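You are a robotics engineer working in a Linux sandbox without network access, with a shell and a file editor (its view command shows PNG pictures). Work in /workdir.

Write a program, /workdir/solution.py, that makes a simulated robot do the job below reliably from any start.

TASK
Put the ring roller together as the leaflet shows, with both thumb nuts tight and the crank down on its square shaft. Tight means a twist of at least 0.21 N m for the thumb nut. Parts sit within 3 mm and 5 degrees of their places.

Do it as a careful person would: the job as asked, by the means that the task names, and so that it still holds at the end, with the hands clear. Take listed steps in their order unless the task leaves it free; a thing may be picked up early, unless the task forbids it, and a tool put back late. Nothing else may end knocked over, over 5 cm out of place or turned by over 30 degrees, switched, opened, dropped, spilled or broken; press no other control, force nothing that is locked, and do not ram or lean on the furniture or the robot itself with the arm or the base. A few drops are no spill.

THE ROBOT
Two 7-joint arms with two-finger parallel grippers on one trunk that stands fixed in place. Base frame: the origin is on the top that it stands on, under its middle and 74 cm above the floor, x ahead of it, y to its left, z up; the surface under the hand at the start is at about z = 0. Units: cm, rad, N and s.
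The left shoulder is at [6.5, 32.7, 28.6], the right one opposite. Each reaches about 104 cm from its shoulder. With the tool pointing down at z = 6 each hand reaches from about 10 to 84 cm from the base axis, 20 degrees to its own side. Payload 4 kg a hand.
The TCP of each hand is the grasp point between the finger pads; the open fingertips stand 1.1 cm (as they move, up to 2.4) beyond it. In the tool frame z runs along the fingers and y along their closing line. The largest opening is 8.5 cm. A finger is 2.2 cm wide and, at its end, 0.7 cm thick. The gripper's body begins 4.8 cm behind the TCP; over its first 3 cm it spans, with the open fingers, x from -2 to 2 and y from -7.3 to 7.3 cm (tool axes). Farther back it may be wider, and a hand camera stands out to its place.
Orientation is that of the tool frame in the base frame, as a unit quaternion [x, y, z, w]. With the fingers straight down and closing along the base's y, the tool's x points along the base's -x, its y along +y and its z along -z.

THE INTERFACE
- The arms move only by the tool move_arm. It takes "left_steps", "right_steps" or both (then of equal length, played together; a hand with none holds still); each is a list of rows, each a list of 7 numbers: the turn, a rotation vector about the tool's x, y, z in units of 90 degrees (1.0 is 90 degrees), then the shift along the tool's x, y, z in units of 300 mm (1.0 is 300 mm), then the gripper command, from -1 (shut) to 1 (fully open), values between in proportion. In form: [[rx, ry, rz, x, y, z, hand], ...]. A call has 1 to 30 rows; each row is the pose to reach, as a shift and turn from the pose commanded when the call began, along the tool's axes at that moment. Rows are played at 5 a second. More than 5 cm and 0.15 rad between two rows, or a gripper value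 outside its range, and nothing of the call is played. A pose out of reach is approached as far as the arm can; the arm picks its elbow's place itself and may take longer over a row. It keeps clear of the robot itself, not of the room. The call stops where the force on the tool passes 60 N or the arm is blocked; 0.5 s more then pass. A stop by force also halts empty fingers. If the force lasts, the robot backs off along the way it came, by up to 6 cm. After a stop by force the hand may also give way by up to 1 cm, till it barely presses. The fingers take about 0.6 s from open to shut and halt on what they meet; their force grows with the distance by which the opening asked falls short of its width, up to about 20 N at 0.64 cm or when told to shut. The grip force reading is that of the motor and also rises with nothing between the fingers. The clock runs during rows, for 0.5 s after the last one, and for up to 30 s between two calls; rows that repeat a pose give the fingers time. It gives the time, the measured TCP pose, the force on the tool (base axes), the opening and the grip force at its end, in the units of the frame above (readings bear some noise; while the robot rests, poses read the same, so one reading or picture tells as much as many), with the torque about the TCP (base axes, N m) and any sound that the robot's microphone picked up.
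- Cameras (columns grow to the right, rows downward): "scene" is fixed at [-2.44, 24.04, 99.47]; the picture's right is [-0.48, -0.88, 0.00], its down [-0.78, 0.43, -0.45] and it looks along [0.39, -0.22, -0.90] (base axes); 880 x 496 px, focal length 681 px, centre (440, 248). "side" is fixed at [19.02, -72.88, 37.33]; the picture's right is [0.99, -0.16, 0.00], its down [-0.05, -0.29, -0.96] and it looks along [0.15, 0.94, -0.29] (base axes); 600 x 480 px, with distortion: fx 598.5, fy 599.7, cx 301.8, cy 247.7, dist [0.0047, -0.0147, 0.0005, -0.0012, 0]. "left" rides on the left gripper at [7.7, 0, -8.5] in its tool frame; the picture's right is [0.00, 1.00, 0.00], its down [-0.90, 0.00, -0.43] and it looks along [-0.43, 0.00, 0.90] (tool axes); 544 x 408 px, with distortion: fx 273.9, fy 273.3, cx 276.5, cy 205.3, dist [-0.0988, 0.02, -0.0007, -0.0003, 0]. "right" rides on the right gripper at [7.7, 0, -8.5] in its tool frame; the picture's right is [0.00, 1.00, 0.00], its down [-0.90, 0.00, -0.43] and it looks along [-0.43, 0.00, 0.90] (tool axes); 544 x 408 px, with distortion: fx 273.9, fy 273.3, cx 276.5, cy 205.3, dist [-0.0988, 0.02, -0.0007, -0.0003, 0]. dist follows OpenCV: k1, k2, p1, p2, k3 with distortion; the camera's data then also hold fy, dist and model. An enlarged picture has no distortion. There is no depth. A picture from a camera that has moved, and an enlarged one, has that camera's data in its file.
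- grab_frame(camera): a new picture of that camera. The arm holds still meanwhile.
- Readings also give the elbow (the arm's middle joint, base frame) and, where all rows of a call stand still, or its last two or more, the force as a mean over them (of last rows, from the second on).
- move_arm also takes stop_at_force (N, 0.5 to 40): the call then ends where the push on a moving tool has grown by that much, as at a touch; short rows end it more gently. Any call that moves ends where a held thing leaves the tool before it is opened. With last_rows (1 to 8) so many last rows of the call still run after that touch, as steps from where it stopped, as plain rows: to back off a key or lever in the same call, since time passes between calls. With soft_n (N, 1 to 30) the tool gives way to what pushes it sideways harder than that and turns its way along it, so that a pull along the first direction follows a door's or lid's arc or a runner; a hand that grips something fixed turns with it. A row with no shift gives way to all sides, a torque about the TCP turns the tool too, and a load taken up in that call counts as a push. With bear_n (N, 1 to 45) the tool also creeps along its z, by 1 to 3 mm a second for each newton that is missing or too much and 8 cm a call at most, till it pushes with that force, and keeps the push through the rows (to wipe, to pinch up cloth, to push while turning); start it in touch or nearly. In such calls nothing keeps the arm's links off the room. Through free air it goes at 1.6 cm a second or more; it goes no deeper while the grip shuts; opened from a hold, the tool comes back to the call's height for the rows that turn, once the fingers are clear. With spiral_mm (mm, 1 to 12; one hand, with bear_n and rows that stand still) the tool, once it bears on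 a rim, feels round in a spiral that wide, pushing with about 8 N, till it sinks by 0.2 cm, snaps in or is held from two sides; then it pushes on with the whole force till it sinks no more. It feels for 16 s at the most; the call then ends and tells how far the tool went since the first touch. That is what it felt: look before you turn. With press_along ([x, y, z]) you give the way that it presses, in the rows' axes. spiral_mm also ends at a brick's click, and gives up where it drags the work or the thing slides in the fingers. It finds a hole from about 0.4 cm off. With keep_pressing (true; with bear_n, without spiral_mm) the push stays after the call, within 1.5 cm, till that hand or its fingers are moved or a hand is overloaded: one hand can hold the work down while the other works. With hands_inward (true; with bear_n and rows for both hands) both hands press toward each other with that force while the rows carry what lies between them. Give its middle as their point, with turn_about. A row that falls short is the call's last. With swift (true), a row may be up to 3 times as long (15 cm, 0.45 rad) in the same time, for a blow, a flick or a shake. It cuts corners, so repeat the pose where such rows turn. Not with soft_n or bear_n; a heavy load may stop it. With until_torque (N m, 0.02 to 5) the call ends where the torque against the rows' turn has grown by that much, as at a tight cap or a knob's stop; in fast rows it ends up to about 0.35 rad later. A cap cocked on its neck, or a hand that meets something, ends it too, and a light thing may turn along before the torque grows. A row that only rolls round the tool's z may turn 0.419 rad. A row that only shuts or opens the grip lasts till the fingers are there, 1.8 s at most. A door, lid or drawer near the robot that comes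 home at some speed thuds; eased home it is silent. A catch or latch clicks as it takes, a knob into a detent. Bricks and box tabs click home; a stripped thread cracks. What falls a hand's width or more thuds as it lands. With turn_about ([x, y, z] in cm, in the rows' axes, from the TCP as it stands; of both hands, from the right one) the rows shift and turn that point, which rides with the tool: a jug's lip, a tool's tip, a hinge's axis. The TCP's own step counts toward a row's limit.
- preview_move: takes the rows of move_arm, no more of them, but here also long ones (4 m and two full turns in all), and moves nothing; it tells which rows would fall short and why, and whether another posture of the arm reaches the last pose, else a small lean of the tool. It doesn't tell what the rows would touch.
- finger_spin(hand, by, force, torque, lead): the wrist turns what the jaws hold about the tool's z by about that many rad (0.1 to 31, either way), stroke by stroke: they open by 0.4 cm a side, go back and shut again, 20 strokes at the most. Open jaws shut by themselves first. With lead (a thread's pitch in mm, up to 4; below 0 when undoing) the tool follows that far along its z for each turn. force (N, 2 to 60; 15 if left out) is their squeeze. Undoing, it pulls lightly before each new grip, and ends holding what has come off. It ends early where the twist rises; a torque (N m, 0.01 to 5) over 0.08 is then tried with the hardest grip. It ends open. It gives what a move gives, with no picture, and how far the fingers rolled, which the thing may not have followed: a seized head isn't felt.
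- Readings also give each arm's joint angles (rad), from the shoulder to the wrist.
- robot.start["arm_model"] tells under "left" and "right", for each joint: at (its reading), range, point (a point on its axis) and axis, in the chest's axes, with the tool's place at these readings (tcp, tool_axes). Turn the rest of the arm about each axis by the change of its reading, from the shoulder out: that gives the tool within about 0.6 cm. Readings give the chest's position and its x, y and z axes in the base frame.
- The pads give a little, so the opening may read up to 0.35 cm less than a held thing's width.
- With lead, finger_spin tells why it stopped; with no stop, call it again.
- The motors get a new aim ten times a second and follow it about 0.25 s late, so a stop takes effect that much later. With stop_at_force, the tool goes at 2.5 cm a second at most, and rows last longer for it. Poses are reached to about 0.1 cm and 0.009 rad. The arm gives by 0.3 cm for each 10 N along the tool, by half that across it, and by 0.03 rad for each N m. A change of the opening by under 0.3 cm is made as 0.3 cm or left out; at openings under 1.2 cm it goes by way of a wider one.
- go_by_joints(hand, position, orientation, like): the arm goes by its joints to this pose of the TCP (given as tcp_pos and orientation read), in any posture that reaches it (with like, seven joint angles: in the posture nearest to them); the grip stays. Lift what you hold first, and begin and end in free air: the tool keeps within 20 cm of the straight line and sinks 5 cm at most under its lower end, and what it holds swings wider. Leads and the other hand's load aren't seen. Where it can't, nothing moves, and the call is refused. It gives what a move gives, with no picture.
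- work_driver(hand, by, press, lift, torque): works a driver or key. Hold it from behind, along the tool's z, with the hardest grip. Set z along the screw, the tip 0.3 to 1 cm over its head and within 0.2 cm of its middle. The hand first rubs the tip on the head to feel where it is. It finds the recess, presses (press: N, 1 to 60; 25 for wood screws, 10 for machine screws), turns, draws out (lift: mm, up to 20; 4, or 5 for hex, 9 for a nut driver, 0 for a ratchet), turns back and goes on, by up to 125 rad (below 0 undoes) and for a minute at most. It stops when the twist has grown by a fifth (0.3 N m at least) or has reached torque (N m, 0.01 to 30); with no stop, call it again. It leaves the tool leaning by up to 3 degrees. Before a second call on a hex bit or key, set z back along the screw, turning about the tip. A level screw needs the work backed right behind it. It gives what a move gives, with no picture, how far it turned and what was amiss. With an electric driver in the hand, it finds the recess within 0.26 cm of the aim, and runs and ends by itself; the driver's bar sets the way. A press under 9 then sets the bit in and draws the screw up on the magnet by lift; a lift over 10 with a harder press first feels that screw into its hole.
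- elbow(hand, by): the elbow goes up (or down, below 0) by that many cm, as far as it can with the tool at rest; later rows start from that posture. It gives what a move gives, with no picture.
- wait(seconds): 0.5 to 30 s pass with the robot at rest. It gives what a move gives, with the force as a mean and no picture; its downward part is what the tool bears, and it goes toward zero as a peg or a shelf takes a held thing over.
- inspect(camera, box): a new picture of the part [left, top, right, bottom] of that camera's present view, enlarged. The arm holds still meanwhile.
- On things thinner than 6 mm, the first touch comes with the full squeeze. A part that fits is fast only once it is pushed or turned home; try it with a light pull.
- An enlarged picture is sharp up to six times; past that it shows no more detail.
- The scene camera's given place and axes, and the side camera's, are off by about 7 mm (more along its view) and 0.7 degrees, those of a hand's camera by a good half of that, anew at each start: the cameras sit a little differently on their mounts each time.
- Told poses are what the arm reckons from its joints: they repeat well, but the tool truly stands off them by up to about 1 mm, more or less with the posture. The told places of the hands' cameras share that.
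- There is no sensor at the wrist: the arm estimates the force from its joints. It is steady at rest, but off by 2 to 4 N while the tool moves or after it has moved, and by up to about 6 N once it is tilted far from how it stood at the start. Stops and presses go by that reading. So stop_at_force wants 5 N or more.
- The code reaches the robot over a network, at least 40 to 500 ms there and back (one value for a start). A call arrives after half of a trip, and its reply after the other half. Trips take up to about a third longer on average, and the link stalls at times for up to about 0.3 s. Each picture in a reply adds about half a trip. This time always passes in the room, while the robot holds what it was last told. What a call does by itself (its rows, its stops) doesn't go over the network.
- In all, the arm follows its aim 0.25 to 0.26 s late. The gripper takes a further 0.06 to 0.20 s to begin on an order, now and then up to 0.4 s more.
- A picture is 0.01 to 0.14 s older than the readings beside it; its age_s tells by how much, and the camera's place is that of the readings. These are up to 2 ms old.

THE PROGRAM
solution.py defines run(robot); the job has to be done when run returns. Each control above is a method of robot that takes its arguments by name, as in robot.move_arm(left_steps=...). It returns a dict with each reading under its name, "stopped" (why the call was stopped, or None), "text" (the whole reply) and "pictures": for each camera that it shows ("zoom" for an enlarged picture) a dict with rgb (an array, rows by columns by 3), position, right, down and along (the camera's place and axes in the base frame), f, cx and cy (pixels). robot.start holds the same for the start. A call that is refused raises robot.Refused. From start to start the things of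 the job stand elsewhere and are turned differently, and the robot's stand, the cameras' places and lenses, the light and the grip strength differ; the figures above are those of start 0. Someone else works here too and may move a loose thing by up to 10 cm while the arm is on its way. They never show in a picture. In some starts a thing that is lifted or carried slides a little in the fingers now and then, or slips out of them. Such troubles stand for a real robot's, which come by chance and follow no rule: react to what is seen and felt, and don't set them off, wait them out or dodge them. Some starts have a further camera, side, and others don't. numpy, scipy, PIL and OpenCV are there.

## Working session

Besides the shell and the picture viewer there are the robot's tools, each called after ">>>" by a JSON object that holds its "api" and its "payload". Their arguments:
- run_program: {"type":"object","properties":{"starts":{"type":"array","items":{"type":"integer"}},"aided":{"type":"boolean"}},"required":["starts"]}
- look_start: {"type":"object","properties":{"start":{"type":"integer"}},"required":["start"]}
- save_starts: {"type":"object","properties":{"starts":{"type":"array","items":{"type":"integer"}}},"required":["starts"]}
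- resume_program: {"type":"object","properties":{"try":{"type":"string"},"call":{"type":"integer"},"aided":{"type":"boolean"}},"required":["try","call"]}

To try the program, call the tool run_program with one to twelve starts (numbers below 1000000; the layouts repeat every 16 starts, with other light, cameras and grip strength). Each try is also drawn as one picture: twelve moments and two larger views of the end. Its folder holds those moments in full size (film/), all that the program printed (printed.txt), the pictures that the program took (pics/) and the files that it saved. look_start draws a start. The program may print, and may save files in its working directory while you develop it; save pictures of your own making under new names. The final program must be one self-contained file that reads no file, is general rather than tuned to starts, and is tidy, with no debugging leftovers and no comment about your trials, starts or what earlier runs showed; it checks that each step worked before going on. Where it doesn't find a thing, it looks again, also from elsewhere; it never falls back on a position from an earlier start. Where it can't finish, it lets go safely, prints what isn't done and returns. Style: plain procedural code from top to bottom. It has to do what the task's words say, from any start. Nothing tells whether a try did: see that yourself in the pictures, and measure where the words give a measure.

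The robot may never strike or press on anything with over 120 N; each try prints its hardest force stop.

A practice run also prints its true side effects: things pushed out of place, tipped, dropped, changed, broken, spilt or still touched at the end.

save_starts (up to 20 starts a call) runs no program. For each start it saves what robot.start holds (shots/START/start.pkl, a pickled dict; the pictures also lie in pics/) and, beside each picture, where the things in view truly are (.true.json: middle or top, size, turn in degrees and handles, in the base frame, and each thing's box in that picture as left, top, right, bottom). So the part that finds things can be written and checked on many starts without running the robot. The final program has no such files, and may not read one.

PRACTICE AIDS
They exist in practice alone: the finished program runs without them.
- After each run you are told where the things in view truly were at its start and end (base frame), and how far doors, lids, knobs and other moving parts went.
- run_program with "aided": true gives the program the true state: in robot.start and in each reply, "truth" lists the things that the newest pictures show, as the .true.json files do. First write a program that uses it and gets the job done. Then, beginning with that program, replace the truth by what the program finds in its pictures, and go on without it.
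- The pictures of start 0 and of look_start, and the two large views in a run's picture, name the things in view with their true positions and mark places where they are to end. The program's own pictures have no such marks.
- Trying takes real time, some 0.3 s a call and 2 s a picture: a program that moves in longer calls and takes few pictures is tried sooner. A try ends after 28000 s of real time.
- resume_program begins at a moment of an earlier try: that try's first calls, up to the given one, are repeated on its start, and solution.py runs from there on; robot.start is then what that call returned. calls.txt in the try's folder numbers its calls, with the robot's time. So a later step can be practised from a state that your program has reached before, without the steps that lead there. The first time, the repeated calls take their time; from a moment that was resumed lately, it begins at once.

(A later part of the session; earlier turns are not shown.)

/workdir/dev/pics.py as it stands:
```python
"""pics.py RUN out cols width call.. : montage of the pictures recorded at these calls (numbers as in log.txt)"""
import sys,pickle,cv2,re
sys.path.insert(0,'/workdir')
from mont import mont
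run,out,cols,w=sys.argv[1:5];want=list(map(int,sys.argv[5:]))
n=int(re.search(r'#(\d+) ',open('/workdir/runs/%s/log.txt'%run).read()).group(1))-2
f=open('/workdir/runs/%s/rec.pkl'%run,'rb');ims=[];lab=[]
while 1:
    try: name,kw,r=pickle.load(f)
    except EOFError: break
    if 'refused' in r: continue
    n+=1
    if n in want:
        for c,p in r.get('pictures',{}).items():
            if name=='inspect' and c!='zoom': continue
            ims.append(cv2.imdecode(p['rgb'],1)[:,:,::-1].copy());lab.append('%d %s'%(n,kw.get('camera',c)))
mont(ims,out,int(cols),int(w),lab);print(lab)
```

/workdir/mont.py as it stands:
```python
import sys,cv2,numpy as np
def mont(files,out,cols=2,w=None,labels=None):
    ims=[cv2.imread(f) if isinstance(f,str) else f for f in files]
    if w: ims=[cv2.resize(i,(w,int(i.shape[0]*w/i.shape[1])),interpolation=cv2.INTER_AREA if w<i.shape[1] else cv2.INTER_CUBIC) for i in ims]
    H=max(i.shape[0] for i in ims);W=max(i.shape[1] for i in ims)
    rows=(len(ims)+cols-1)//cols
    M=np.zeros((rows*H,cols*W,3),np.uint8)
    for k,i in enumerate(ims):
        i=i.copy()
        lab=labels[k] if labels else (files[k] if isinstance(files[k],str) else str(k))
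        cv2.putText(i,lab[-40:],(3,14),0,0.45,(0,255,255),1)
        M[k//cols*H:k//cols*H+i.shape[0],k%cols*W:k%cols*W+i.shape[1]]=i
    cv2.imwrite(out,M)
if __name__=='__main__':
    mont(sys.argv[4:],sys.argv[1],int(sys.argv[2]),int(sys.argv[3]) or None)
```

>>> {"api": "run_program", "payload": {"starts": [96,97,98,101,102,103,104,107,108,109,110,111]}}

```text
start 96: the program ran to its end; ended at 525 s after 269 calls; force stops 0; side effects: none; picture: runs/022_start96/film.png
truly, at the start (base frame, cm): bronze bush middle [38.4, 34.3, 1.8], turned 13.0 degrees; grooved roller middle [18.1, 6.6, 1.5], turned 41.0 degrees; bronze bush middle [38.5, 22.9, 1.8], turned 132.0 degrees; grooved roller middle [26.6, 23.5, 1.5], turned 37.0 degrees; knurled drive roller middle [17.9, -2.4, 2.5], turned 85.0 degrees; bridge plate middle [14.1, -14.9, 0.5], turned 9.0 degrees; crank middle [41.8, -17.7, 5.1], turned -112.0 degrees; thumb nut middle [35.0, 43.5, 0.8], turned -82.0 degrees; thumb nut middle [18.0, 15.1, 0.8], turned 177.0 degrees; crank rest middle [40.2, -14.0, 1.8], turned -58.0 degrees; leaflet middle [60.5, 13.5, 13.3], turned -82.0 degrees; rolled steel ring middle [63.9, 52.9, 2.4], turned -79.0 degrees; rolled steel ring middle [64.0, 53.0, 0.8], turned -90.0 degrees; roller rest middle [27.5, -29.0, 1.1], turned -90.0 degrees
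truly, at the end (base frame, cm): bronze bush middle [28.2, 10.5, 3.8], turned -90.0 degrees; grooved roller middle [28.2, 10.5, 3.8], turned 26.0 degrees; bronze bush middle [28.2, 1.5, 3.8], turned 54.0 degrees; grooved roller middle [28.3, 1.6, 3.8], turned -7.0 degrees; knurled drive roller middle [34.6, 6.0, 5.0], turned 180.0 degrees; bridge plate middle [31.6, 6.0, 6.0], turned -90.0 degrees; crank middle [34.7, 0.9, 10.3], turned -90.0 degrees; thumb nut middle [28.2, 10.5, 7.2], turned -67.0 degrees; thumb nut middle [28.2, 1.5, 7.2], turned -135.0 degrees
step 0 bush call 25 clock 50.3
step 1 bush call 40 clock 76.2
step 2 roller call 55 clock 94.6
step 3 roller call 73 clock 125.6
step 4 drive call 88 clock 143.8
step 5 bridge call 116 clock 190.2
step 6 nut call 131 clock 212.5
step 7 nut call 186 clock 352.2
step 8 crank call 243 clock 484.9
The ring roller is put together.
clock 525.4 real 1448

start 97: the program ran to its end; ended at 620 s after 286 calls; force stops 0; side effects: none; picture: runs/022_start97/film.png
truly, at the start (base frame, cm): bronze bush middle [12.6, 25.6, 1.8], turned -37.0 degrees; grooved roller middle [44.8, -0.6, 1.5], turned -71.0 degrees; bronze bush middle [39.5, 17.1, 1.8], turned -179.0 degrees; grooved roller middle [16.7, 9.9, 1.5], turned -127.0 degrees; knurled drive roller middle [16.2, -7.5, 4.5], turned -45.0 degrees; bridge plate middle [18.8, -24.8, 0.5], turned -66.0 degrees; crank middle [38.2, -18.7, 3.0], turned 153.0 degrees; thumb nut middle [45.8, 20.8, 0.8], turned -92.0 degrees; thumb nut middle [34.3, 14.6, 0.8], turned 94.0 degrees; leaflet middle [62.8, -3.3, 13.3], turned -90.0 degrees; crank rest middle [35.7, -26.2, 1.8], turned -96.0 degrees; roller rest middle [27.5, -39.0,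 1.1], turned -90.0 degrees; rolled steel ring middle [63.9, 42.9, 2.4], turned -79.0 degrees; rolled steel ring middle [64.0, 43.0, 0.8], turned -90.0 degrees
truly, at the end (base frame, cm): bronze bush middle [28.2, 0.5, 3.8], turned -37.0 degrees; grooved roller middle [28.2, 0.5, 3.8], turned -58.0 degrees; bronze bush middle [28.2, -8.5, 3.8], turned 154.0 degrees; grooved roller middle [28.1, -8.6, 3.8], turned -127.0 degrees; knurled drive roller middle [34.6, -4.0, 5.0], turned 0.0 degrees; bridge plate middle [31.5, -4.0, 6.0], turned -90.0 degrees; crank middle [34.7, -9.1, 10.3], turned -90.0 degrees; thumb nut middle [28.2, 0.5, 7.2], turned -57.0 degrees; thumb nut middle [28.2, -8.5, 7.2], turned 142.0 degrees; roller rest middle [27.5, -39.0, 1.1], turned -90.0 degrees
step 0 bush call 33 clock 70.3
step 1 bush call 48 clock 96.6
step 2 roller call 63 clock 114.9
step 3 roller call 78 clock 132.0
step 4 drive call 93 clock 149.2
step 5 bridge call 110 clock 176.6
step 6 nut call 146 clock 234.4
step 7 nut call 201 clock 355.1
step 8 crank call 257 clock 568.9
The ring roller is put together.
clock 620.1 real 1887

start 98: the program ran to its end; ended at 647 s after 276 calls; force stops 0; side effects: none; picture: runs/022_start98/film.png
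truly, at the start (base frame, cm): bronze bush middle [21.7, 37.2, 1.8], turned 38.0 degrees; grooved roller middle [6.2, 9.0, 1.5], turned -87.0 degrees; bronze bush middle [26.5, 31.7, 1.8], turned 1.0 degrees; grooved roller middle [45.2, 27.5, 1.5], turned 103.0 degrees; knurled drive roller middle [19.7, -35.9, 4.5], turned -39.0 degrees; bridge plate middle [29.2, -22.8, 0.5], turned -107.0 degrees; crank middle [39.4, -39.4, 2.9], turned 171.0 degrees; thumb nut middle [42.7, 12.4, 0.8], turned 67.0 degrees; thumb nut middle [35.1, 12.5, 0.8], turned 136.0 degrees; crank rest middle [40.5, -27.5, 1.8], turned -90.0 degrees; leaflet middle [62.3, -1.9, 13.3], turned -85.0 degrees; roller rest middle [27.5, -39.0, 1.1], turned -90.0 degrees
truly, at the end (base frame, cm): bronze bush middle [28.2, 0.5, 3.8], turned 56.0 degrees; grooved roller middle [28.2, 0.5, 3.8], turned -91.0 degrees; bronze bush middle [28.2, -8.5, 3.8], turned -74.0 degrees; grooved roller middle [28.3, -8.5, 3.8], turned 60.0 degrees; knurled drive roller middle [34.6, -4.1, 5.0], turned 0.0 degrees; bridge plate middle [31.6, -4.1, 6.0], turned -90.0 degrees; crank middle [34.6, -9.2, 10.3], turned -90.0 degrees; thumb nut middle [28.2, 0.5, 7.2], turned 104.0 degrees; thumb nut middle [28.2, -8.5, 7.2], turned -174.0 degrees; roller rest middle [27.5, -39.0, 1.1], turned -90.0 degrees
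step 0 bush call 27 clock 68.7
step 1 bush call 43 clock 108.6
step 2 roller call 58 clock 136.3
step 3 roller call 73 clock 163.5
step 4 drive call 89 clock 197.6
step 5 bridge call 104 clock 223.3
step 6 nut call 119 clock 250.6
step 7 nut call 174 clock 394.9
step 8 crank call 229 clock 544.0
The ring roller is put together.
clock 646.8 real 1696

start 101: the program ran to its end; ended at 16 s after 6 calls; force stops 0; side effects: none; picture: runs/022_start101/film.png
truly, at the start (base frame, cm): bronze bush middle [20.7, 9.5, 1.8], turned -74.0 degrees; grooved roller middle [11.5, 44.9, 1.5], turned -75.0 degrees; bronze bush middle [14.7, 20.4, 1.8], turned -138.0 degrees; grooved roller middle [30.1, 33.7, 1.5], turned 14.0 degrees; knurled drive roller middle [40.9, -20.1, 4.5], turned 169.0 degrees; bridge plate middle [17.8, -5.1, 0.5], turned 8.0 degrees; crank middle [35.9, 22.9, 3.8], turned 147.0 degrees; thumb nut middle [27.9, 51.3, 0.8], turned -173.0 degrees; thumb nut middle [26.7, 42.1, 0.8], turned -28.0 degrees; leaflet middle [60.7, 6.0, 13.3], turned -84.0 degrees; crank rest middle [40.5, -7.5, 1.8], turned -90.0 degrees; rolled steel ring middle [63.9, 62.9, 2.4], turned -79.0 degrees; rolled steel ring middle [64.0, 63.0, 0.8], turned -90.0 degrees; roller rest middle [27.5, -19.0, 1.1], turned -90.0 degrees
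truly, at the end (base frame, cm): bronze bush middle [20.7, 9.5, 1.8], turned -74.0 degrees; grooved roller middle [11.5, 44.9, 1.5], turned -75.0 degrees; bronze bush middle [14.7, 20.4, 1.8], turned -138.0 degrees; grooved roller middle [30.1, 33.7, 1.5], turned 14.0 degrees; knurled drive roller middle [40.9, -20.1, 4.5], turned 169.0 degrees; bridge plate middle [17.8, -5.1, 0.5], turned 8.0 degrees; crank middle [35.9, 22.9, 3.8], turned 147.0 degrees; thumb nut middle [27.9, 51.3, 0.8], turned -173.0 degrees; thumb nut middle [26.7, 42.1, 0.8], turned -28.0 degrees
Not done: find the base plate, fit a bush, fit a bush, fit a roller, fit a roller, fit a drive, fit a bridge, fit a nut, fit a nut, fit a crank, turn the crank as shown
clock 14.7 real 27

start 102: the program ran to its end; ended at 584 s after 292 calls; force stops 0; side effects: none; picture: runs/022_start102/film.png
truly, at the start (base frame, cm): bronze bush middle [43.6, 0.6, 1.8], turned 133.0 degrees; grooved roller middle [5.5, 21.5, 1.5], turned -38.0 degrees; bronze bush middle [17.8, 15.0, 1.8], turned 77.0 degrees; grooved roller middle [26.2, 27.9, 1.5], turned -32.0 degrees; knurled drive roller middle [18.0, -29.3, 4.5], turned -58.0 degrees; bridge plate middle [14.6, -13.6, 0.5], turned 128.0 degrees; crank middle [41.4, -11.3, 1.3], turned 153.0 degrees; thumb nut middle [32.7, 35.7, 0.8], turned -78.0 degrees; thumb nut middle [23.8, 36.4, 0.8], turned -135.0 degrees; crank rest middle [37.1, -21.1, 1.8], turned -100.0 degrees; leaflet middle [60.9, 2.4, 13.3], turned -88.0 degrees; roller rest middle [27.5, -29.0, 1.1], turned -90.0 degrees; grease tin middle [67.0, -36.0, 4.3], turned -102.0 degrees
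truly, at the end (base frame, cm): bronze bush middle [28.2, 10.5, 3.8], turned 163.0 degrees; grooved roller middle [28.2, 10.5, 3.8], turned -36.0 degrees; bronze bush middle [28.2, 1.5, 3.8], turned 60.0 degrees; grooved roller middle [28.2, 1.4, 3.8], turned -1.0 degrees; knurled drive roller middle [34.6, 6.0, 5.0], turned -90.0 degrees; bridge plate middle [31.5, 6.0, 6.0], turned -90.0 degrees; crank middle [34.7, 0.9, 10.3], turned -90.0 degrees; thumb nut middle [28.2, 1.5, 7.2], turned -55.0 degrees; thumb nut middle [28.2, 10.5, 7.2], turned -147.0 degrees
step 0 bush call 30 clock 60.5
step 1 bush call 45 clock 87.4
step 2 roller call 60 clock 106.2
step 3 roller call 75 clock 128.9
step 4 drive call 90 clock 149.1
step 5 bridge call 108 clock 184.8
step 6 nut call 123 clock 208.1
step 7 nut call 193 clock 370.6
step 8 crank call 248 clock 499.3
The ring roller is put together.
clock 584.2 real 1571

start 103: the program ran to its end; ended at 1195 s after 561 calls; force stops 0; side effects: none; picture: runs/022_start103/film.png
truly, at the start (base frame, cm): bronze bush middle [14.3, -19.3, 1.8], turned 149.0 degrees; grooved roller middle [18.9, -0.5, 1.5], turned -84.0 degrees; bronze bush middle [29.9, 36.0, 1.8], turned -167.0 degrees; grooved roller middle [40.6, 28.7, 1.5], turned 138.0 degrees; knurled drive roller middle [27.5, -41.7, 2.5], turned -82.0 degrees; bridge plate middle [27.6, -23.0, 0.5], turned 137.0 degrees; crank middle [25.9, -30.6, 2.9], turned -165.0 degrees; thumb nut middle [17.1, 8.4, 0.8], turned 20.0 degrees; thumb nut middle [23.2, 11.1, 0.8], turned -58.0 degrees; crank rest middle [40.5, -27.5, 1.8], turned -90.0 degrees; leaflet middle [58.5, -1.7, 13.3], turned -78.0 degrees; grease tin middle [67.0, -46.0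, 4.3], turned -102.0 degrees; roller rest middle [17.0, -41.5, 1.1], turned -82.0 degrees
truly, at the end (base frame, cm): bronze bush middle [28.2, -8.5, 3.8], turned -179.0 degrees; grooved roller middle [28.2, -8.6, 3.8], turned -85.0 degrees; bronze bush middle [28.2, 0.5, 3.8], turned 147.0 degrees; grooved roller middle [28.2, 0.4, 3.8], turned 116.0 degrees; knurled drive roller middle [34.6, -4.1, 5.0], turned 90.0 degrees; bridge plate middle [31.5, -4.0, 6.0], turned -90.0 degrees; crank middle [34.7, -9.2, 10.3], turned -90.0 degrees; thumb nut middle [28.2, -8.5, 7.2], turned 86.0 degrees; thumb nut middle [28.2, 0.5, 7.2], turned 9.0 degrees; roller rest middle [17.0, -41.5, 1.1], turned -82.0 degrees
step 0 bush call 120 clock 286.2
step 1 bush call 231 clock 542.9
step 2 roller call 342 clock 783.9
step 3 roller call 382 clock 847.1
step 4 drive call 397 clock 866.8
step 5 bridge call 412 clock 891.2
step 6 nut call 430 clock 924.5
step 7 nut call 486 clock 1046.8
step 8 crank call 541 clock 1160.5
The ring roller is put together.
clock 1195.3 real 3534

start 104: the program ran to its end; ended at 790 s after 383 calls; force stops 0; side effects: none; picture: runs/022_start104/film.png
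truly, at the start (base frame, cm): bronze bush middle [34.1, 28.8, 1.8], turned 80.0 degrees; grooved roller middle [17.8, 12.7, 1.5], turned 74.0 degrees; bronze bush middle [31.2, 39.1, 1.8], turned -43.0 degrees; grooved roller middle [48.3, 46.6, 1.5], turned -175.0 degrees; knurled drive roller middle [47.2, -33.6, 4.5], turned -25.0 degrees; bridge plate middle [28.5, -14.4, 0.5], turned -105.0 degrees; crank middle [38.7, -6.3, 2.9], turned -133.0 degrees; thumb nut middle [40.2, 19.4, 0.8], turned -25.0 degrees; thumb nut middle [17.0, 36.3, 0.8], turned -106.0 degrees; leaflet middle [60.2, 1.1, 13.3], turned -99.0 degrees; crank rest middle [40.5, -17.5, 1.8], turned -90.0 degrees; rolled steel ring middle [63.9, 52.9, 2.4], turned -79.0 degrees; rolled steel ring middle [64.0, 53.0, 0.8], turned -90.0 degrees; roller rest middle [27.5, -29.0, 1.1], turned -90.0 degrees
truly, at the end (base frame, cm): bronze bush middle [28.2, 10.5, 3.8], turned 81.0 degrees; grooved roller middle [28.2, 1.4, 3.8], turned 60.0 degrees; bronze bush middle [28.2, 1.5, 3.8], turned -147.0 degrees; grooved roller middle [28.1, 10.4, 3.8], turned 171.0 degrees; knurled drive roller middle [34.6, 6.0, 5.0], turned 1.0 degrees; bridge plate middle [31.5, 6.0, 6.0], turned -90.0 degrees; crank middle [34.6, 0.8, 10.3], turned -89.0 degrees; thumb nut middle [28.2, 1.5, 7.2], turned -93.0 degrees; thumb nut middle [28.2, 10.5, 7.2], turned 21.0 degrees; leaflet middle [60.2, 1.1, 13.3], turned -99.0 degrees; crank rest middle [40.5, -17.5, 1.8], turned -90.0 degrees
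step 0 bush call 53 clock 101.1
step 1 bush call 70 clock 136.1
step 2 roller call 86 clock 163.9
step 3 roller call 101 clock 185.8
step 4 drive call 118 clock 216.0
step 5 bridge call 133 clock 238.1
step 6 nut call 149 clock 265.5
step 7 nut call 207 clock 460.1
step 8 crank call 330 clock 700.3
The ring roller is put together.
clock 789.5 real 2227

start 107: the program ran to its end; ended at 1013 s after 434 calls; force stops 0; side effects: none; picture: runs/022_start107/film.png
truly, at the start (base frame, cm): bronze bush middle [11.6, 26.4, 1.8], turned 102.0 degrees; grooved roller middle [9.4, 48.1, 1.5], turned 73.0 degrees; bronze bush middle [44.9, 20.3, 1.8], turned -54.0 degrees; grooved roller middle [32.2, 50.9, 1.5], turned 17.0 degrees; knurled drive roller middle [31.1, 7.0, 4.5], turned 18.0 degrees; bridge plate middle [16.0, 5.3, 0.5], turned 67.0 degrees; crank middle [44.5, 3.2, 3.6], turned 59.0 degrees; thumb nut middle [23.7, 63.5, 0.8], turned -105.0 degrees; thumb nut middle [46.1, 25.8, 0.8], turned -101.0 degrees; crank rest middle [42.5, 0.7, 1.8], turned -85.0 degrees; leaflet middle [64.4, 28.6, 13.3], turned -87.0 degrees; roller rest middle [27.5, -9.0, 1.1], turned -90.0 degrees
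truly, at the end (base frame, cm): bronze bush middle [28.2, 30.5, 3.8], turned 110.0 degrees; grooved roller middle [28.1, 21.5, 3.8], turned 74.0 degrees; bronze bush middle [28.2, 21.5, 3.8], turned -16.0 degrees; grooved roller middle [28.2, 30.5, 3.8], turned -13.0 degrees; knurled drive roller middle [34.6, 26.0, 5.0], turned 0.0 degrees; bridge plate middle [31.6, 26.0, 6.0], turned -90.0 degrees; crank middle [34.7, 20.9, 10.4], turned -90.0 degrees; thumb nut middle [28.2, 30.5, 7.2], turned -93.0 degrees; thumb nut middle [28.2, 21.5, 7.2], turned -70.0 degrees
step 0 bush call 33 clock 77.2
step 1 bush call 67 clock 143.5
step 2 roller call 82 clock 167.9
step 3 roller call 99 clock 201.6
step 4 drive call 116 clock 238.8
step 5 bridge call 131 clock 263.6
step 6 nut call 146 clock 292.3
step 7 nut call 215 clock 477.9
step 8 crank call 394 clock 924.8
The ring roller is put together.
clock 1012.5 real 2557

start 108: the program ran to its end; ended at 559 s after 274 calls; force stops 0; side effects: none; picture: runs/022_start108/film.png
truly, at the start (base frame, cm): bronze bush middle [39.4, 16.4, 1.8], turned 14.0 degrees; grooved roller middle [25.6, 21.1, 1.5], turned -100.0 degrees; bronze bush middle [22.1, 29.0, 1.8], turned 159.0 degrees; grooved roller middle [11.0, 4.6, 1.5], turned 118.0 degrees; knurled drive roller middle [35.7, -36.8, 4.5], turned -32.0 degrees; bridge plate middle [20.0, -18.3, 0.5], turned -132.0 degrees; crank middle [16.6, -20.2, 2.9], turned -61.0 degrees; thumb nut middle [9.6, 12.5, 0.8], turned -109.0 degrees; thumb nut middle [3.9, 22.9, 0.8], turned 92.0 degrees; crank rest middle [35.5, -22.5, 1.8], turned -90.0 degrees; leaflet middle [55.4, 5.5, 13.3], turned -95.0 degrees; roller rest middle [22.5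, -34.0, 1.1], turned -90.0 degrees; grease tin middle [62.0, -41.0, 4.3], turned -102.0 degrees
truly, at the end (base frame, cm): bronze bush middle [23.2, 5.5, 3.8], turned 57.0 degrees; grooved roller middle [23.3, -3.5, 3.8], turned -70.0 degrees; bronze bush middle [23.2, -3.5, 3.8], turned -158.0 degrees; grooved roller middle [23.2, 5.5, 3.8], turned 87.0 degrees; knurled drive roller middle [29.6, 0.9, 5.0], turned 0.0 degrees; bridge plate middle [26.6, 0.9, 6.0], turned -90.0 degrees; crank middle [29.6, -4.2, 10.3], turned -90.0 degrees; thumb nut middle [23.2, 5.5, 7.2], turned -59.0 degrees; thumb nut middle [23.2, -3.5, 7.2], turned 79.0 degrees; roller rest middle [22.5, -34.0, 1.1], turned -90.0 degrees
step 0 bush call 27 clock 62.6
step 1 bush call 42 clock 89.7
step 2 roller call 60 clock 113.8
step 3 roller call 75 clock 134.6
step 4 drive call 90 clock 153.4
step 5 bridge call 105 clock 172.3
step 6 nut call 133 clock 224.7
step 7 nut call 190 clock 365.2
step 8 crank call 256 clock 527.8
The ring roller is put together.
clock 558.9 real 1525

start 109: the program ran to its end; ended at 634 s after 314 calls; force stops 0; side effects: none; picture: runs/022_start109/film.png
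truly, at the start (base frame, cm): bronze bush middle [19.6, -20.9, 1.8], turned 16.0 degrees; grooved roller middle [39.6, 41.0, 1.5], turned -113.0 degrees; bronze bush middle [27.3, 16.0, 1.8], turned 84.0 degrees; grooved roller middle [19.0, 20.5, 1.5], turned 23.0 degrees; knurled drive roller middle [24.1, -27.5, 4.5], turned -71.0 degrees; bridge plate middle [15.2, -6.3, 0.5], turned -131.0 degrees; crank middle [41.5, -14.7, 1.3], turned 64.0 degrees; thumb nut middle [33.3, 31.4, 0.8], turned 63.0 degrees; thumb nut middle [35.2, 23.4, 0.8], turned 25.0 degrees; leaflet middle [57.6, -8.3, 13.3], turned -94.0 degrees; crank rest middle [40.5, -27.5, 1.8], turned -90.0 degrees; roller rest middle [27.5, -39.0, 1.1], turned -90.0 degrees
truly, at the end (base frame, cm): bronze bush middle [28.2, -8.4, 3.8], turned 19.0 degrees; grooved roller middle [28.2, -8.4, 3.8], turned 111.0 degrees; bronze bush middle [28.2, 0.5, 3.8], turned 70.0 degrees; grooved roller middle [28.2, 0.5, 3.8], turned -7.0 degrees; knurled drive roller middle [34.6, -4.0, 5.0], turned 0.0 degrees; bridge plate middle [31.5, -4.0, 6.0], turned -90.0 degrees; crank middle [34.5, -9.1, 10.3], turned -90.0 degrees; thumb nut middle [28.2, -8.5, 7.2], turned 108.0 degrees; thumb nut middle [28.2, 0.5, 7.2], turned 135.0 degrees; roller rest middle [27.5, -39.0, 1.1], turned -90.0 degrees
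step 0 bush call 28 clock 58.7
step 1 bush call 44 clock 89.6
step 2 roller call 62 clock 118.5
step 3 roller call 79 clock 149.0
step 4 drive call 95 clock 177.5
step 5 bridge call 126 clock 223.6
step 6 nut call 145 clock 258.6
step 7 nut call 202 clock 388.1
step 8 crank call 257 clock 512.0
The ring roller is put together.
clock 634.1 real 1639

start 110: the program ran to its end; ended at 678 s after 286 calls; force stops 0; side effects: none; picture: runs/022_start110/film.png
truly, at the start (base frame, cm): bronze bush middle [37.8, -52.6, 1.8], turned 75.0 degrees; grooved roller middle [22.9, -45.1, 1.5], turned 81.0 degrees; bronze bush middle [19.2, -9.0, 1.8], turned -14.0 degrees; grooved roller middle [25.4, -59.1, 1.5], turned -52.0 degrees; knurled drive roller middle [6.9, -21.6, 4.5], turned 15.0 degrees; bridge plate middle [36.1, -16.3, 0.5], turned 162.0 degrees; crank middle [49.5, -26.1, 2.9], turned -35.0 degrees; thumb nut middle [12.8, -55.7, 0.8], turned -72.0 degrees; thumb nut middle [34.1, -37.2, 0.8], turned -66.0 degrees
truly, at the end (base frame, cm): bronze bush middle [21.8, -21.5, 3.8], turned 136.0 degrees; grooved roller middle [21.7, -30.6, 3.8], turned 68.0 degrees; bronze bush middle [21.8, -30.5, 3.7], turned -53.0 degrees; grooved roller middle [21.9, -21.6, 3.8], turned 23.0 degrees; knurled drive roller middle [15.4, -25.9, 5.0], turned 0.0 degrees; bridge plate middle [18.5, -26.0, 6.0], turned 90.0 degrees; crank middle [15.4, -20.9, 10.3], turned 90.0 degrees; thumb nut middle [21.8, -21.5, 7.2], turned 70.0 degrees; thumb nut middle [21.8, -30.5, 7.2], turned 0.0 degrees
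step 0 bush call 28 clock 53.4
step 1 bush call 43 clock 82.9
step 2 roller call 60 clock 110.2
step 3 roller call 80 clock 141.9
step 4 drive call 97 clock 169.4
step 5 bridge call 114 clock 195.7
step 6 nut call 129 clock 215.3
step 7 nut call 195 clock 412.0
step 8 crank call 266 clock 641.2
The ring roller is put together.
clock 678.2 real 2182

start 111: the program ran to its end; ended at 613 s after 281 calls; force stops 0; side effects: none; picture: runs/022_start111/film.png
truly, at the start (base frame, cm): bronze bush middle [36.1, 30.6, 1.8], turned 102.0 degrees; grooved roller middle [55.1, 43.8, 1.5], turned 4.0 degrees; bronze bush middle [22.2, 28.8, 1.8], turned 29.0 degrees; grooved roller middle [43.0, 38.3, 1.5], turned 148.0 degrees; knurled drive roller middle [30.7, -30.5, 2.5], turned 14.0 degrees; bridge plate middle [17.1, -4.0, 0.5], turned 113.0 degrees; crank middle [22.4, -1.0, 3.5], turned -12.0 degrees; thumb nut middle [26.0, 50.4, 0.8], turned 82.0 degrees; thumb nut middle [46.2, 12.3, 0.8], turned 60.0 degrees; crank rest middle [40.5, -7.5, 1.8], turned -90.0 degrees; leaflet middle [61.3, 16.2, 13.3], turned -86.0 degrees; roller rest middle [27.5, -21.2, 1.1], turned -76.0 degrees
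truly, at the end (base frame, cm): bronze bush middle [28.2, 20.5, 3.8], turned 133.0 degrees; grooved roller middle [28.2, 20.5, 3.8], turned -86.0 degrees; bronze bush middle [28.2, 11.5, 3.8], turned 0.0 degrees; grooved roller middle [28.2, 11.6, 3.8], turned 136.0 degrees; knurled drive roller middle [34.6, 16.0, 5.0], turned -180.0 degrees; bridge plate middle [31.6, 16.0, 6.0], turned -90.0 degrees; crank middle [34.6, 10.9, 10.3], turned -90.0 degrees; thumb nut middle [28.2, 20.5, 7.2], turned 103.0 degrees; thumb nut middle [28.2, 11.5, 7.2], turned 143.0 degrees
step 0 bush call 30 clock 61.5
step 1 bush call 45 clock 94.8
step 2 roller call 62 clock 127.7
step 3 roller call 79 clock 163.3
step 4 drive call 94 clock 187.6
step 5 bridge call 111 clock 221.4
step 6 nut call 140 clock 284.9
step 7 nut call 197 clock 421.9
step 8 crank call 252 clock 556.0
The ring roller is put together.
clock 613.3 real 1601
```

```bash
cd /workdir; cut -c1-250 runs/022_start101/log.txt; W=170 dev/odd 022_start96 022_start97 022_start98 022_start102 022_start108 022_start109 022_start110 022_start111 | grep -v -e 'best_plan' | cut -c1-200 | sed -e "s/finger_spin \([a-z]*\) 0 {.*'torque': \([0-9.]*\)} p \[[^]]*\] F \[[^]]*\] Mz/SPIN \1 \2 Mz/" 
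```

```text
[   1.0] #1 move_arm left 1  p [42.05, 62.34, 32.55] w 8.52 F [0.1, 0.1, -0.1] Mz -0.07 q [-0.4  0.4  0.4  1.3 -0.1  1.4 -2.3]  
[   5.0] #2 move_arm left 15  p [19.98, 64.0, 32.44] w 8.52 F [0.7, -0.9, -0.1] Mz 0.1 q [-0.9  0.1  0.3  1.7 -0.   1.3  0.1]  
[   6.1] #3 move_arm right 1  p [37.23, 5.23, 32.56] w 8.52 F [3.7, 0.0, -0.7] Mz 0.03 q [ 0.9  0.4 -0.   1.2  0.   1.5  2.3]  
[  11.7] #4 move_arm right 22  p [34.87, -46.98, 32.52] w 8.52 F [3.3, -0.7, 0.9] Mz 0.0 q [ 0.2  0.   0.7  1.8 -0.   1.3  0.7]  
[  14.7] #5 move_arm right 10  p [19.94, -64.0, 32.51] w 8.52 F [3.1, 2.0, -0.2] Mz -0.04 q [-0.1  0.1  1.2  1.7 -0.1  1.4  0.2]  
[  14.7] #6 inspect {'camera': 'scene', 'box': [0, 0, 880, 496]}
[  14.7]   <find_leaflet> cpu 0.3 leaflet[55.6   7.02 13.3 ] t0 h172 q12.78 s0.00
[  14.7]   <settle> explain plate[30.65 16.07  4.73] t0 h-0 q0.80 s1.00
[  14.7]   <search> cpu 1.1 ['plate[30.65 16.07  4.73] t0 h-0 q0.80 s1.00']
[  14.7]   <calibrate> cpu 0.1 (False, array([30.66, 16.1 ,  0.  ]), np.float64(-0.09292635885013388), {'scene': array([0., 0., 0., 0., 0., 0.]), 'right': array([0., 0., 0., 0., 0., 0.]), 'left': array([0., 0., 0., 0., 0., 0.]), 'side': array([0., 0.
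[  14.7]   <set_down> cpu 0.0 None
=========== 022_start96
[  50.3] S0 bush
[  76.2] S1 bush
[  94.6] S2 roller
[ 125.6] S3 roller
[ 143.8] S4 drive
[ 168.7]   <set_aside> True
[ 186.9] #110 mv left 1 {'saf': 10} p [35.0, 6.41, 4.34] F [-1.8, -0.7, -2.4] Mz 0.3 q [ 0.   1.  -0.4  1.7 -0.4  1.  -0.7] STOP1 touch
[ 190.2] S5 bridge
[ 212.5] S6 nut
[ 350.0] #182 SPIN left 0.42 Mz 0.11 q [ 0.8  0.4  0.   2.2 -0.   0
[ 352.2] S7 nut
[ 375.4] #197 mv right 1 {'saf': 10} p [28.23, 1.5, 10.12] F [0.3, 0.3, -0.1] Mz 0.13 q [ 0.6  0.6 -0.6  1.9  0.5  0.8  0.9] STOP1 touch
[ 482.8] #239 SPIN right 0.42 Mz 0.1 q [ 1.   0.5 -0.1  1.9  0.   0.
[ 484.9] S8 crank
=========== 022_start97
[  13.4] #3 go_by_joints left 0 {'hand': 'left', 'position': [19.9768, 64.0024, 32.5], 'like': [-1.1466019188911298, 0.08043020523495303, 0.0, 1.7173080224286834, 1.15469
[  45.6] #15 go_by_joints left 0 {'hand': 'left', 'position': [19.9768, 64.0024, 32.5], 'like': [-1.1466019188911298, 0.08043020523495303, 0.0, 1.7173080224286834, 1.1546
[  70.3] S0 bush
[  96.6] S1 bush
[ 114.9] S2 roller
[ 132.0] S3 roller
[ 149.2] S4 drive
[ 176.6] S5 bridge
[ 192.0] #115 mv left 8  p [22.24, -18.88, 7.74] F [-0.1, -0.8, 0.9] Mz 0.07 q [ 1.1  0.8 -0.3  1.4  0.2  0.9 -1.8] STOP3 the held thing left the tool; the commanded pose
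[ 195.7]   <lower_onto_seat> False
[ 198.5]   <confirm> (False, 'bridge[31.65 -3.92  6.  ] t0 h0 q0.77 s0.93')
[ 234.4] S6 nut
[ 352.8] #197 SPIN left 0.42 Mz 0.13 q [ 1.   0.5  0.1  2.  -0.   0.6
[ 355.1] S7 nut
[ 543.8] #252 SPIN left 0.42 Mz -0.06 q [ 1.1  0.6  0.   1.7  0.   0.
[ 566.0] #253 SPIN left 0.38 Mz 0.03 q [ 0.9  0.7 -0.3  1.7  0.3  0.
[ 568.9] S8 crank
[ 620.1] #286 go_by_joints right 0 {'hand': 'right', 'position': [20.0032, -63.9976, 32.5], 'like': [-1.14660191889113, 0.08043020523495303, 0.0, 1.7173080224286834, -5.5
=========== 022_start98
[  68.7] #20 go_by_joints right 0 {'hand': 'right', 'position': [20.0, -63.98, 32.5], 'like': [-1.14660191889113, 0.08048429217716457, 0.0, 1.717574412434379, -1.12426718
[  68.7] S0 bush
[ 108.6] S1 bush
[ 136.3] S2 roller
[ 163.5] S3 roller
[ 197.6] S4 drive
[ 223.3] S5 bridge
[ 250.6] S6 nut
[ 391.5] #170 SPIN left 0.42 Mz -0.13 q [ 0.8  0.5 -0.2  2.   0.2  0.6
[ 394.9] S7 nut
[ 413.9] #183 mv left 1 {'saf': 10} p [28.33, -8.51, 9.99] F [1.5, -0.6, 0.1] Mz -0.1 q [ 0.9  0.6 -0.2  1.7  0.2  0.8  1.1] STOP1 touch
[ 540.8] #225 SPIN left 0.42 Mz -0.05 q [ 1.1  0.6  0.   1.7 -0.   0
[ 544.0] S8 crank
[ 568.5] #238 mv right 15  p [38.67, -34.5, 9.83] F [-0.1, -1.5, -0.5] Mz -0.14 q [-0.3  0.4 -0.4  2.1  0.3  0.6 -0.2] STOP4 the held thing left the tool; the commanded p
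[ 573.5]   <lower_onto_seat> False
[ 578.5]   <confirm> (False, 'crank[34.72 -8.86 10.45] t0 h-88 q0.82 s1.00')
=========== 022_start102
[  60.5] #21 go_by_joints left 0 {'hand': 'left', 'position': [19.9968, 64.0024, 32.5], 'like': [-1.1466019188911298, 0.08043020523495303, 0.0, 1.7173080224286834, 1.1546
[  60.5] S0 bush
[  87.4] S1 bush
[ 106.2] S2 roller
[ 128.9] S3 roller
[ 149.1] S4 drive
[ 158.3] #92 go_by_joints right 0 {'hand': 'right', 'position': [20.0232, -63.9976, 32.5], 'like': [-1.14660191889113, 0.08043020523495303, 0.0, 1.7173080224286834, -5.54
[ 184.8] S5 bridge
[ 208.1] S6 nut
[ 234.7]   <set_aside> True
[ 258.3] #147 mv left 1 {'saf': 10} p [28.23, 10.45, 10.11] F [0.5, -0.8, 0.1] Mz 0.1 q [-0.   0.8 -1.3  2.2  1.   0.9  0.5] STOP1 touch
[ 368.2] #189 SPIN left 0.42 Mz 0.1 q [ 0.7  0.4 -0.1  2.2  0.1  0.5
[ 370.6] S7 nut
[ 496.9] #244 SPIN left 0.42 Mz 0.02 q [ 0.8  0.5 -0.1  2.   0.1  0.6 
[ 499.3] S8 crank
[ 521.7]   <set_aside> True
[ 550.0]   <set_aside> True
=========== 022_start108
[  40.7] #13 go_by_joints right 0 {'hand': 'right', 'position': [20.009999999999998, -63.98, 32.5], 'like': [-1.14660191889113, 0.08043020523495303, 0.0, 1.71730802242868
[  62.6] #21 go_by_joints left 0 {'hand': 'left', 'position': [20.009999999999998, 64.02000000000001, 32.5], 'like': [-1.14660191889113, 0.08043020523495326, 0.0, 1.71730
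[  62.6] S0 bush
[  89.7] S1 bush
[  93.0]   <pick> False
[ 113.8] S2 roller
[ 134.6] S3 roller
[ 153.4] S4 drive
[ 172.3] S5 bridge
[ 200.5] #115 mv left 1 {'saf': 8} p [24.36, 21.81, 3.81] F [0.9, 0.4, -2.3] Mz 0.17 q [ 0.   0.7 -0.7  2.3  0.7  0.6 -0.7] STOP1 touch
[ 203.0]   <set_aside> True
[ 224.7] S6 nut
[ 362.9] #186 SPIN right 0.42 Mz -0.04 q [ 0.8  0.6 -0.4  1.9  0.4  
[ 365.2] S7 nut
[ 385.2]   <set_aside> True
[ 525.3] #252 SPIN right 0.42 Mz -0.13 q [ 0.8  0.4 -0.3  2.2  0.2  
[ 527.8] S8 crank
=========== 022_start109
[  58.7] #20 go_by_joints right 0 {'hand': 'right', 'position': [20.0132, -63.9876, 32.5], 'like': [-1.14660191889113, 0.08043020523495303, 0.0, 1.7173080224286834, -5.54
[  58.7] S0 bush
[  89.6] S1 bush
[ 118.5] S2 roller
[ 149.0] S3 roller
[ 177.5] S4 drive
[ 187.6] #100 mv left 8  p [29.83, -14.48, 11.2] F [0.2, 0.0, -0.9] Mz -0.02 q [ 0.7  0.8 -0.7  1.5  0.6  1.1 -0.1] STOP5 the held thing left the tool; the commanded pose
[ 190.9]   <lower_onto_seat> False
[ 193.1]   <confirm> (False, 'drive[34.47 -4.14  4.95] t0 h-0 q0.83 s1.00')
[ 223.6] S5 bridge
[ 235.4] #129 go_by_joints right 0 {'hand': 'right', 'position': [20.0132, -63.9876, 32.5], 'like': [-1.14660191889113, 0.08043020523495303, 0.0, 1.7173080224286834, -5.5
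[ 258.6] S6 nut
[ 385.5] #198 SPIN right 0.42 Mz 0.05 q [ 0.9  0.5 -0.1  2.   0.1  0.
[ 388.1] S7 nut
[ 509.6] #253 SPIN right 0.42 Mz 0.11 q [ 0.7  0.4 -0.1  2.2  0.1  
[ 512.0] S8 crank
[ 539.6]   <set_aside> True
[ 580.7]   <set_aside> True
=========== 022_start110
[  39.1] #14 go_by_joints left 0 {'hand': 'left', 'position': [20.0266, 63.9988, 32.5], 'like': [-1.14660191889113, 0.08043020523495303, 0.0, 1.7173080224286834, -5.54464
[  53.4] S0 bush
[  82.9] S1 bush
[ 110.2] S2 roller
[ 141.9] S3 roller
[ 169.4] S4 drive
[ 195.7] S5 bridge
[ 215.3] S6 nut
[ 232.5]   <set_aside> True
[ 409.9] #191 SPIN left 0.42 Mz 0.17 q [ 1.2  1.  -0.3  0.9  0.2  1
[ 412.0] S7 nut
[ 439.1]   <set_aside> True
[ 458.9] #219 mv left 1 {'saf': 10} p [21.65, -21.4, 10.05] F [-0.4, -0.1, -0.8] Mz -0.06 q [ 1.3  0.8  0.   1.4 -0.   1.  -0.5] STOP1 touch
[ 627.6] #261 SPIN left 0.42 Mz 0.07 q [ 1.1  0.8 -0.3  1.3  0.3  
[ 639.1] #262 SPIN left 0.38 Mz -0.04 q [ 1.1  0.8 -0.3  1.3  0.3  1
[ 641.2] S8 crank
=========== 022_start111
[   2.0] #1 mv left 15  p [34.55, 47.28, 32.92] F [3.5, -0.3, -1.4] Mz 0.05 q [ 1.8 -1.1  0.9  1.8  0.9  2.1  3.1]  left hand out of reach, approached as far as the arm c
[  11.7] #2 go_by_joints left 0 {'hand': 'left', 'position': [19.990000000000002, 63.98, 32.5], 'like': [-1.1466019188911298, 0.08048429217716457, 0.0, 1.717574412434379,
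[  61.5] S0 bush
[  94.8] S1 bush
[ 127.7] S2 roller
[ 163.3] S3 roller
[ 187.6] S4 drive
[ 221.4] S5 bridge
[ 242.4]   <set_aside> True
[ 284.9] S6 nut
[ 419.4] #193 SPIN left 0.42 Mz 0.22 q [ 0.5  0.3 -0.   2.4  0.   0
[ 421.9] S7 nut
[ 553.3] #248 SPIN left 0.42 Mz 0.05 q [ 0.8  0.4 -0.   2.3  0.   0.
[ 556.0] S8 crank
```

```bash
cd /workdir; python dev/pics.py 022_start101 v/m.png 2 800 1 2 3 4 5 6
```

```text
['6 scene']
```

View /workdir/v/m.png

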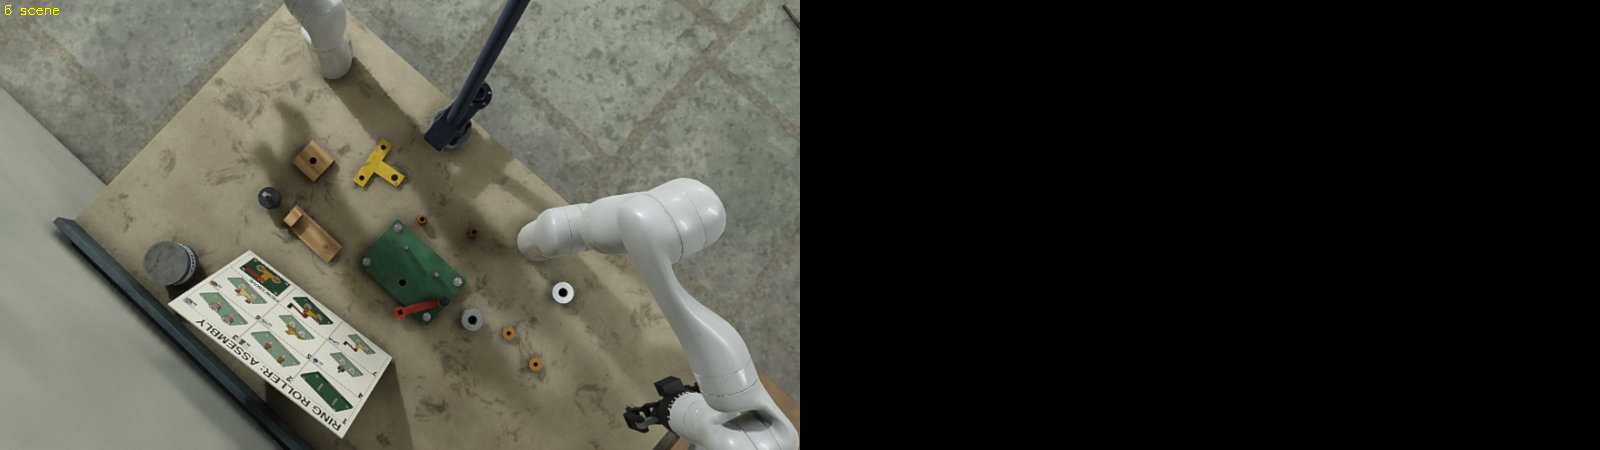

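```bash
cd /workdir; grep -h find_leaflet runs/0{16,17,18,22}*/log.txt runs/*start{14,30,46,78}/log.txt 2>/dev/null | cut -c10-100; ls shots | wc -l; cat dev/leaf2.py | head -30; python - <<'EOF'
import pickle,numpy as np,glob
np.set_printoptions(suppress=True,precision=2)
for s in range(16):
  for k in (s,s+16):
    try: st=pickle.load(open(f'/workdir/shots/{k}/start.pkl','rb'))
    except Exception as e: continue
    p=st['pictures']['scene'];print(k,np.array(p['position']),np.array(p['along']),p['f'],end=' | ')
  print()
EOF
```

```text
  <find_leaflet> cpu 0.4 leaflet[ 60.82 -15.57  13.3 ] t0 h-7 q21.67 s0.00
  <find_leaflet> cpu 0.4 leaflet[61.4   4.46 13.3 ] t0 h-1 q20.31 s0.00
  <find_leaflet> cpu 0.4 leaflet[62.09 25.86 13.3 ] t0 h3 q21.77 s0.00
  <find_leaflet> cpu 0.4 leaflet[54.6   2.81 13.3 ] t0 h-1 q22.26 s0.00
  <find_leaflet> cpu 0.4 leaflet[62.28 -1.94 13.3 ] t0 h4 q22.67 s0.00
  <find_leaflet> cpu 0.4 leaflet[ 60.2  -14.85  13.3 ] t0 h-8 q24.00 s0.00
  <find_leaflet> cpu 0.4 leaflet[60.74  3.62 13.3 ] t0 h-2 q25.38 s0.00
  <find_leaflet> cpu 0.4 leaflet[60.82  1.43 13.3 ] t0 h-7 q12.56 s0.00
  <find_leaflet> cpu 0.4 leaflet[58.79 13.88 13.3 ] t0 h9 q24.16 s0.00
  <find_leaflet> cpu 0.4 leaflet[62.28 -1.94 13.3 ] t0 h4 q22.65 s0.00
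  <find_leaflet> cpu 0.4 leaflet[ 60.2  -14.85  13.3 ] t0 h-8 q24.00 s0.00
  <find_leaflet> cpu 0.3 leaflet[60.74  3.62 13.3 ] t0 h-2 q25.38 s0.00
  <find_leaflet> cpu 0.4 leaflet[62.8   1.28 13.3 ] t0 h1 q23.73 s0.00
  <find_leaflet> cpu 0.3 leaflet[56.8  -9.43 13.3 ] t0 h-6 q21.43 s0.00
  <find_leaflet> cpu 0.3 leaflet[55.6   7.02 13.3 ] t0 h172 q12.78 s0.00
  <find_leaflet> cpu 0.3 leaflet[61.85  2.38 13.3 ] t0 h1 q22.80 s0.00
  <find_leaflet> cpu 0.3 leaflet[62.14 -2.42 13.3 ] t0 h12 q22.24 s0.00
  <find_leaflet> cpu 0.3 leaflet[60.14  1.13 13.3 ] t0 h-11 q19.14 s0.00
  <find_leaflet> cpu 0.3 leaflet[65.28 28.9  13.3 ] t0 h4 q24.25 s0.00
  <find_leaflet> cpu 0.3 leaflet[57.05  4.72 13.3 ] t0 h-6 q24.87 s0.00
  <find_leaflet> cpu 0.3 leaflet[57.77 -9.68 13.3 ] t0 h-5 q18.79 s0.00
  <find_leaflet> cpu 0.3 leaflet[-16.49 -15.36  13.3 ] t0 h-178 q11.27 s0.00
  <find_leaflet> cpu 0.3 leaflet[60.88 15.5  13.3 ] t0 h4 q21.85 s0.00
  <find_leaflet> cpu 0.3 leaflet[60.58 14.32 13.3 ] t0 h7 q20.20 s0.00
  <find_leaflet> cpu 0.3 leaflet[63.   -4.96 13.3 ] t0 h-1 q23.23 s0.00
  <find_leaflet> cpu 0.3 leaflet[64.08 -1.5  13.3 ] t0 h4 q23.17 s0.00
  <find_leaflet> cpu 0.5 leaflet[-13.79 -27.18  13.3 ] t0 h-178 q12.38 s0.00
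  <find_leaflet> cpu 0.3 leaflet[-12.64 -27.05  13.3 ] t0 h-177 q11.29 s0.00
42
from dims import *
import json,glob
from m0 import proj
ims=[]
for s,cam in [(0,'side'),(0,'scene'),(10,'side'),(10,'scene')]:
    p=pickle.load(open(f'/workdir/shots/{s}/start.pkl','rb'))['pictures'][cam]
    t=[t for f in glob.glob(f'/workdir/shots/{s}/pics/*.true.json') for t in json.load(open(f))['things'] if t['name']=='leaflet'][0]
    T=pose((*t['centre'][:2],0))@turn('z',t['yaw']+90)
    yy,ss=np.meshgrid(np.arange(24,-24,-1/15),np.arange(33,-3,-1/15))
    X=np.c_[-9.65+ss.ravel()*np.sin(.49),yy.ravel(),.3+ss.ravel()*np.cos(.49)]
    uv=proj(p,carried(T,X)).reshape(*yy.shape,2).astype(np.float32)
    im=cv2.remap(p['rgb'][:,:,::-1].copy(),uv,None,cv2.INTER_CUBIC)
    for y in range(-20,21,5): cv2.line(im,((24-y)*15,0),((24-y)*15,540),(255,0,255),1);cv2.putText(im,str(y),((24-y)*15,535),0,.5,(0,255,255))
    for y in range(0,31,5): cv2.line(im,(0,(33-y)*15),(720,(33-y)*15),(255,0,255),1);cv2.putText(im,str(y),(0,(33-y)*15),0,.5,(0,255,255))
    ims.append(im)
mont(ims,'/workdir/v/a.png',2,None,['']*6)
0 [-2.44 24.04 99.47] [ 0.39 -0.22 -0.9 ] 681.4 | 16 [  9.75   8.4  103.75] [ 0.14 -0.02 -0.99] 629.4 | 
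1 [ -1.2    7.47 103.86] [ 0.19 -0.03 -0.98] 483.0 | 17 [-9.67 -9.47 99.7 ] [ 0.35  0.13 -0.93] 532.5 | 
2 [ 13.53   9.25 110.28] [ 0.01 -0.16 -0.99] 375.4 | 
3 [-21.39   6.63 140.36] [ 0.3  -0.06 -0.95] 681.4 | 
4 [-9.17  5.61 97.27] [ 0.37  0.05 -0.93] 620.1 | 
5 [ 49.71  11.22 140.95] [-0.22  0.   -0.97] 681.4 | 
6 [  8.56   7.63 107.43] [ 0.09 -0.11 -0.99] 596.0 | 22 [  3.07  -3.53 106.29] [ 0.18  0.02 -0.98] 544.2 | 
7 [ -4.61   7.38 110.32] [ 0.25 -0.22 -0.94] 681.4 | 
8 [ 16.83  -7.5  111.03] [ 0.21  0.09 -0.97] 651.6 | 
9 [ -3.92   0.17 108.18] [ 0.22  0.15 -0.96] 420.5 | 
10 [ -0.48  -0.19 103.89] [ 0.29 -0.01 -0.96] 681.4 | 
11 [  9.09  -0.76 103.16] [ 0.15  0.31 -0.94] 638.2 | 
12 [  2.16   9.81 103.42] [ 0.2  -0.08 -0.98] 498.0 | 
13 [ -6.65   8.51 106.11] [ 0.36 -0.08 -0.93] 649.9 | 
14 [ 73.44 -11.89 137.32] [-0.26 -0.14 -0.95] 681.4 | 30 [ 68.52 -31.19 103.02] [-0.33  0.04 -0.94] 469.1 | 
15 [ -3.96  12.82 106.5 ] [ 0.27 -0.08 -0.96] 603.1 | 
```

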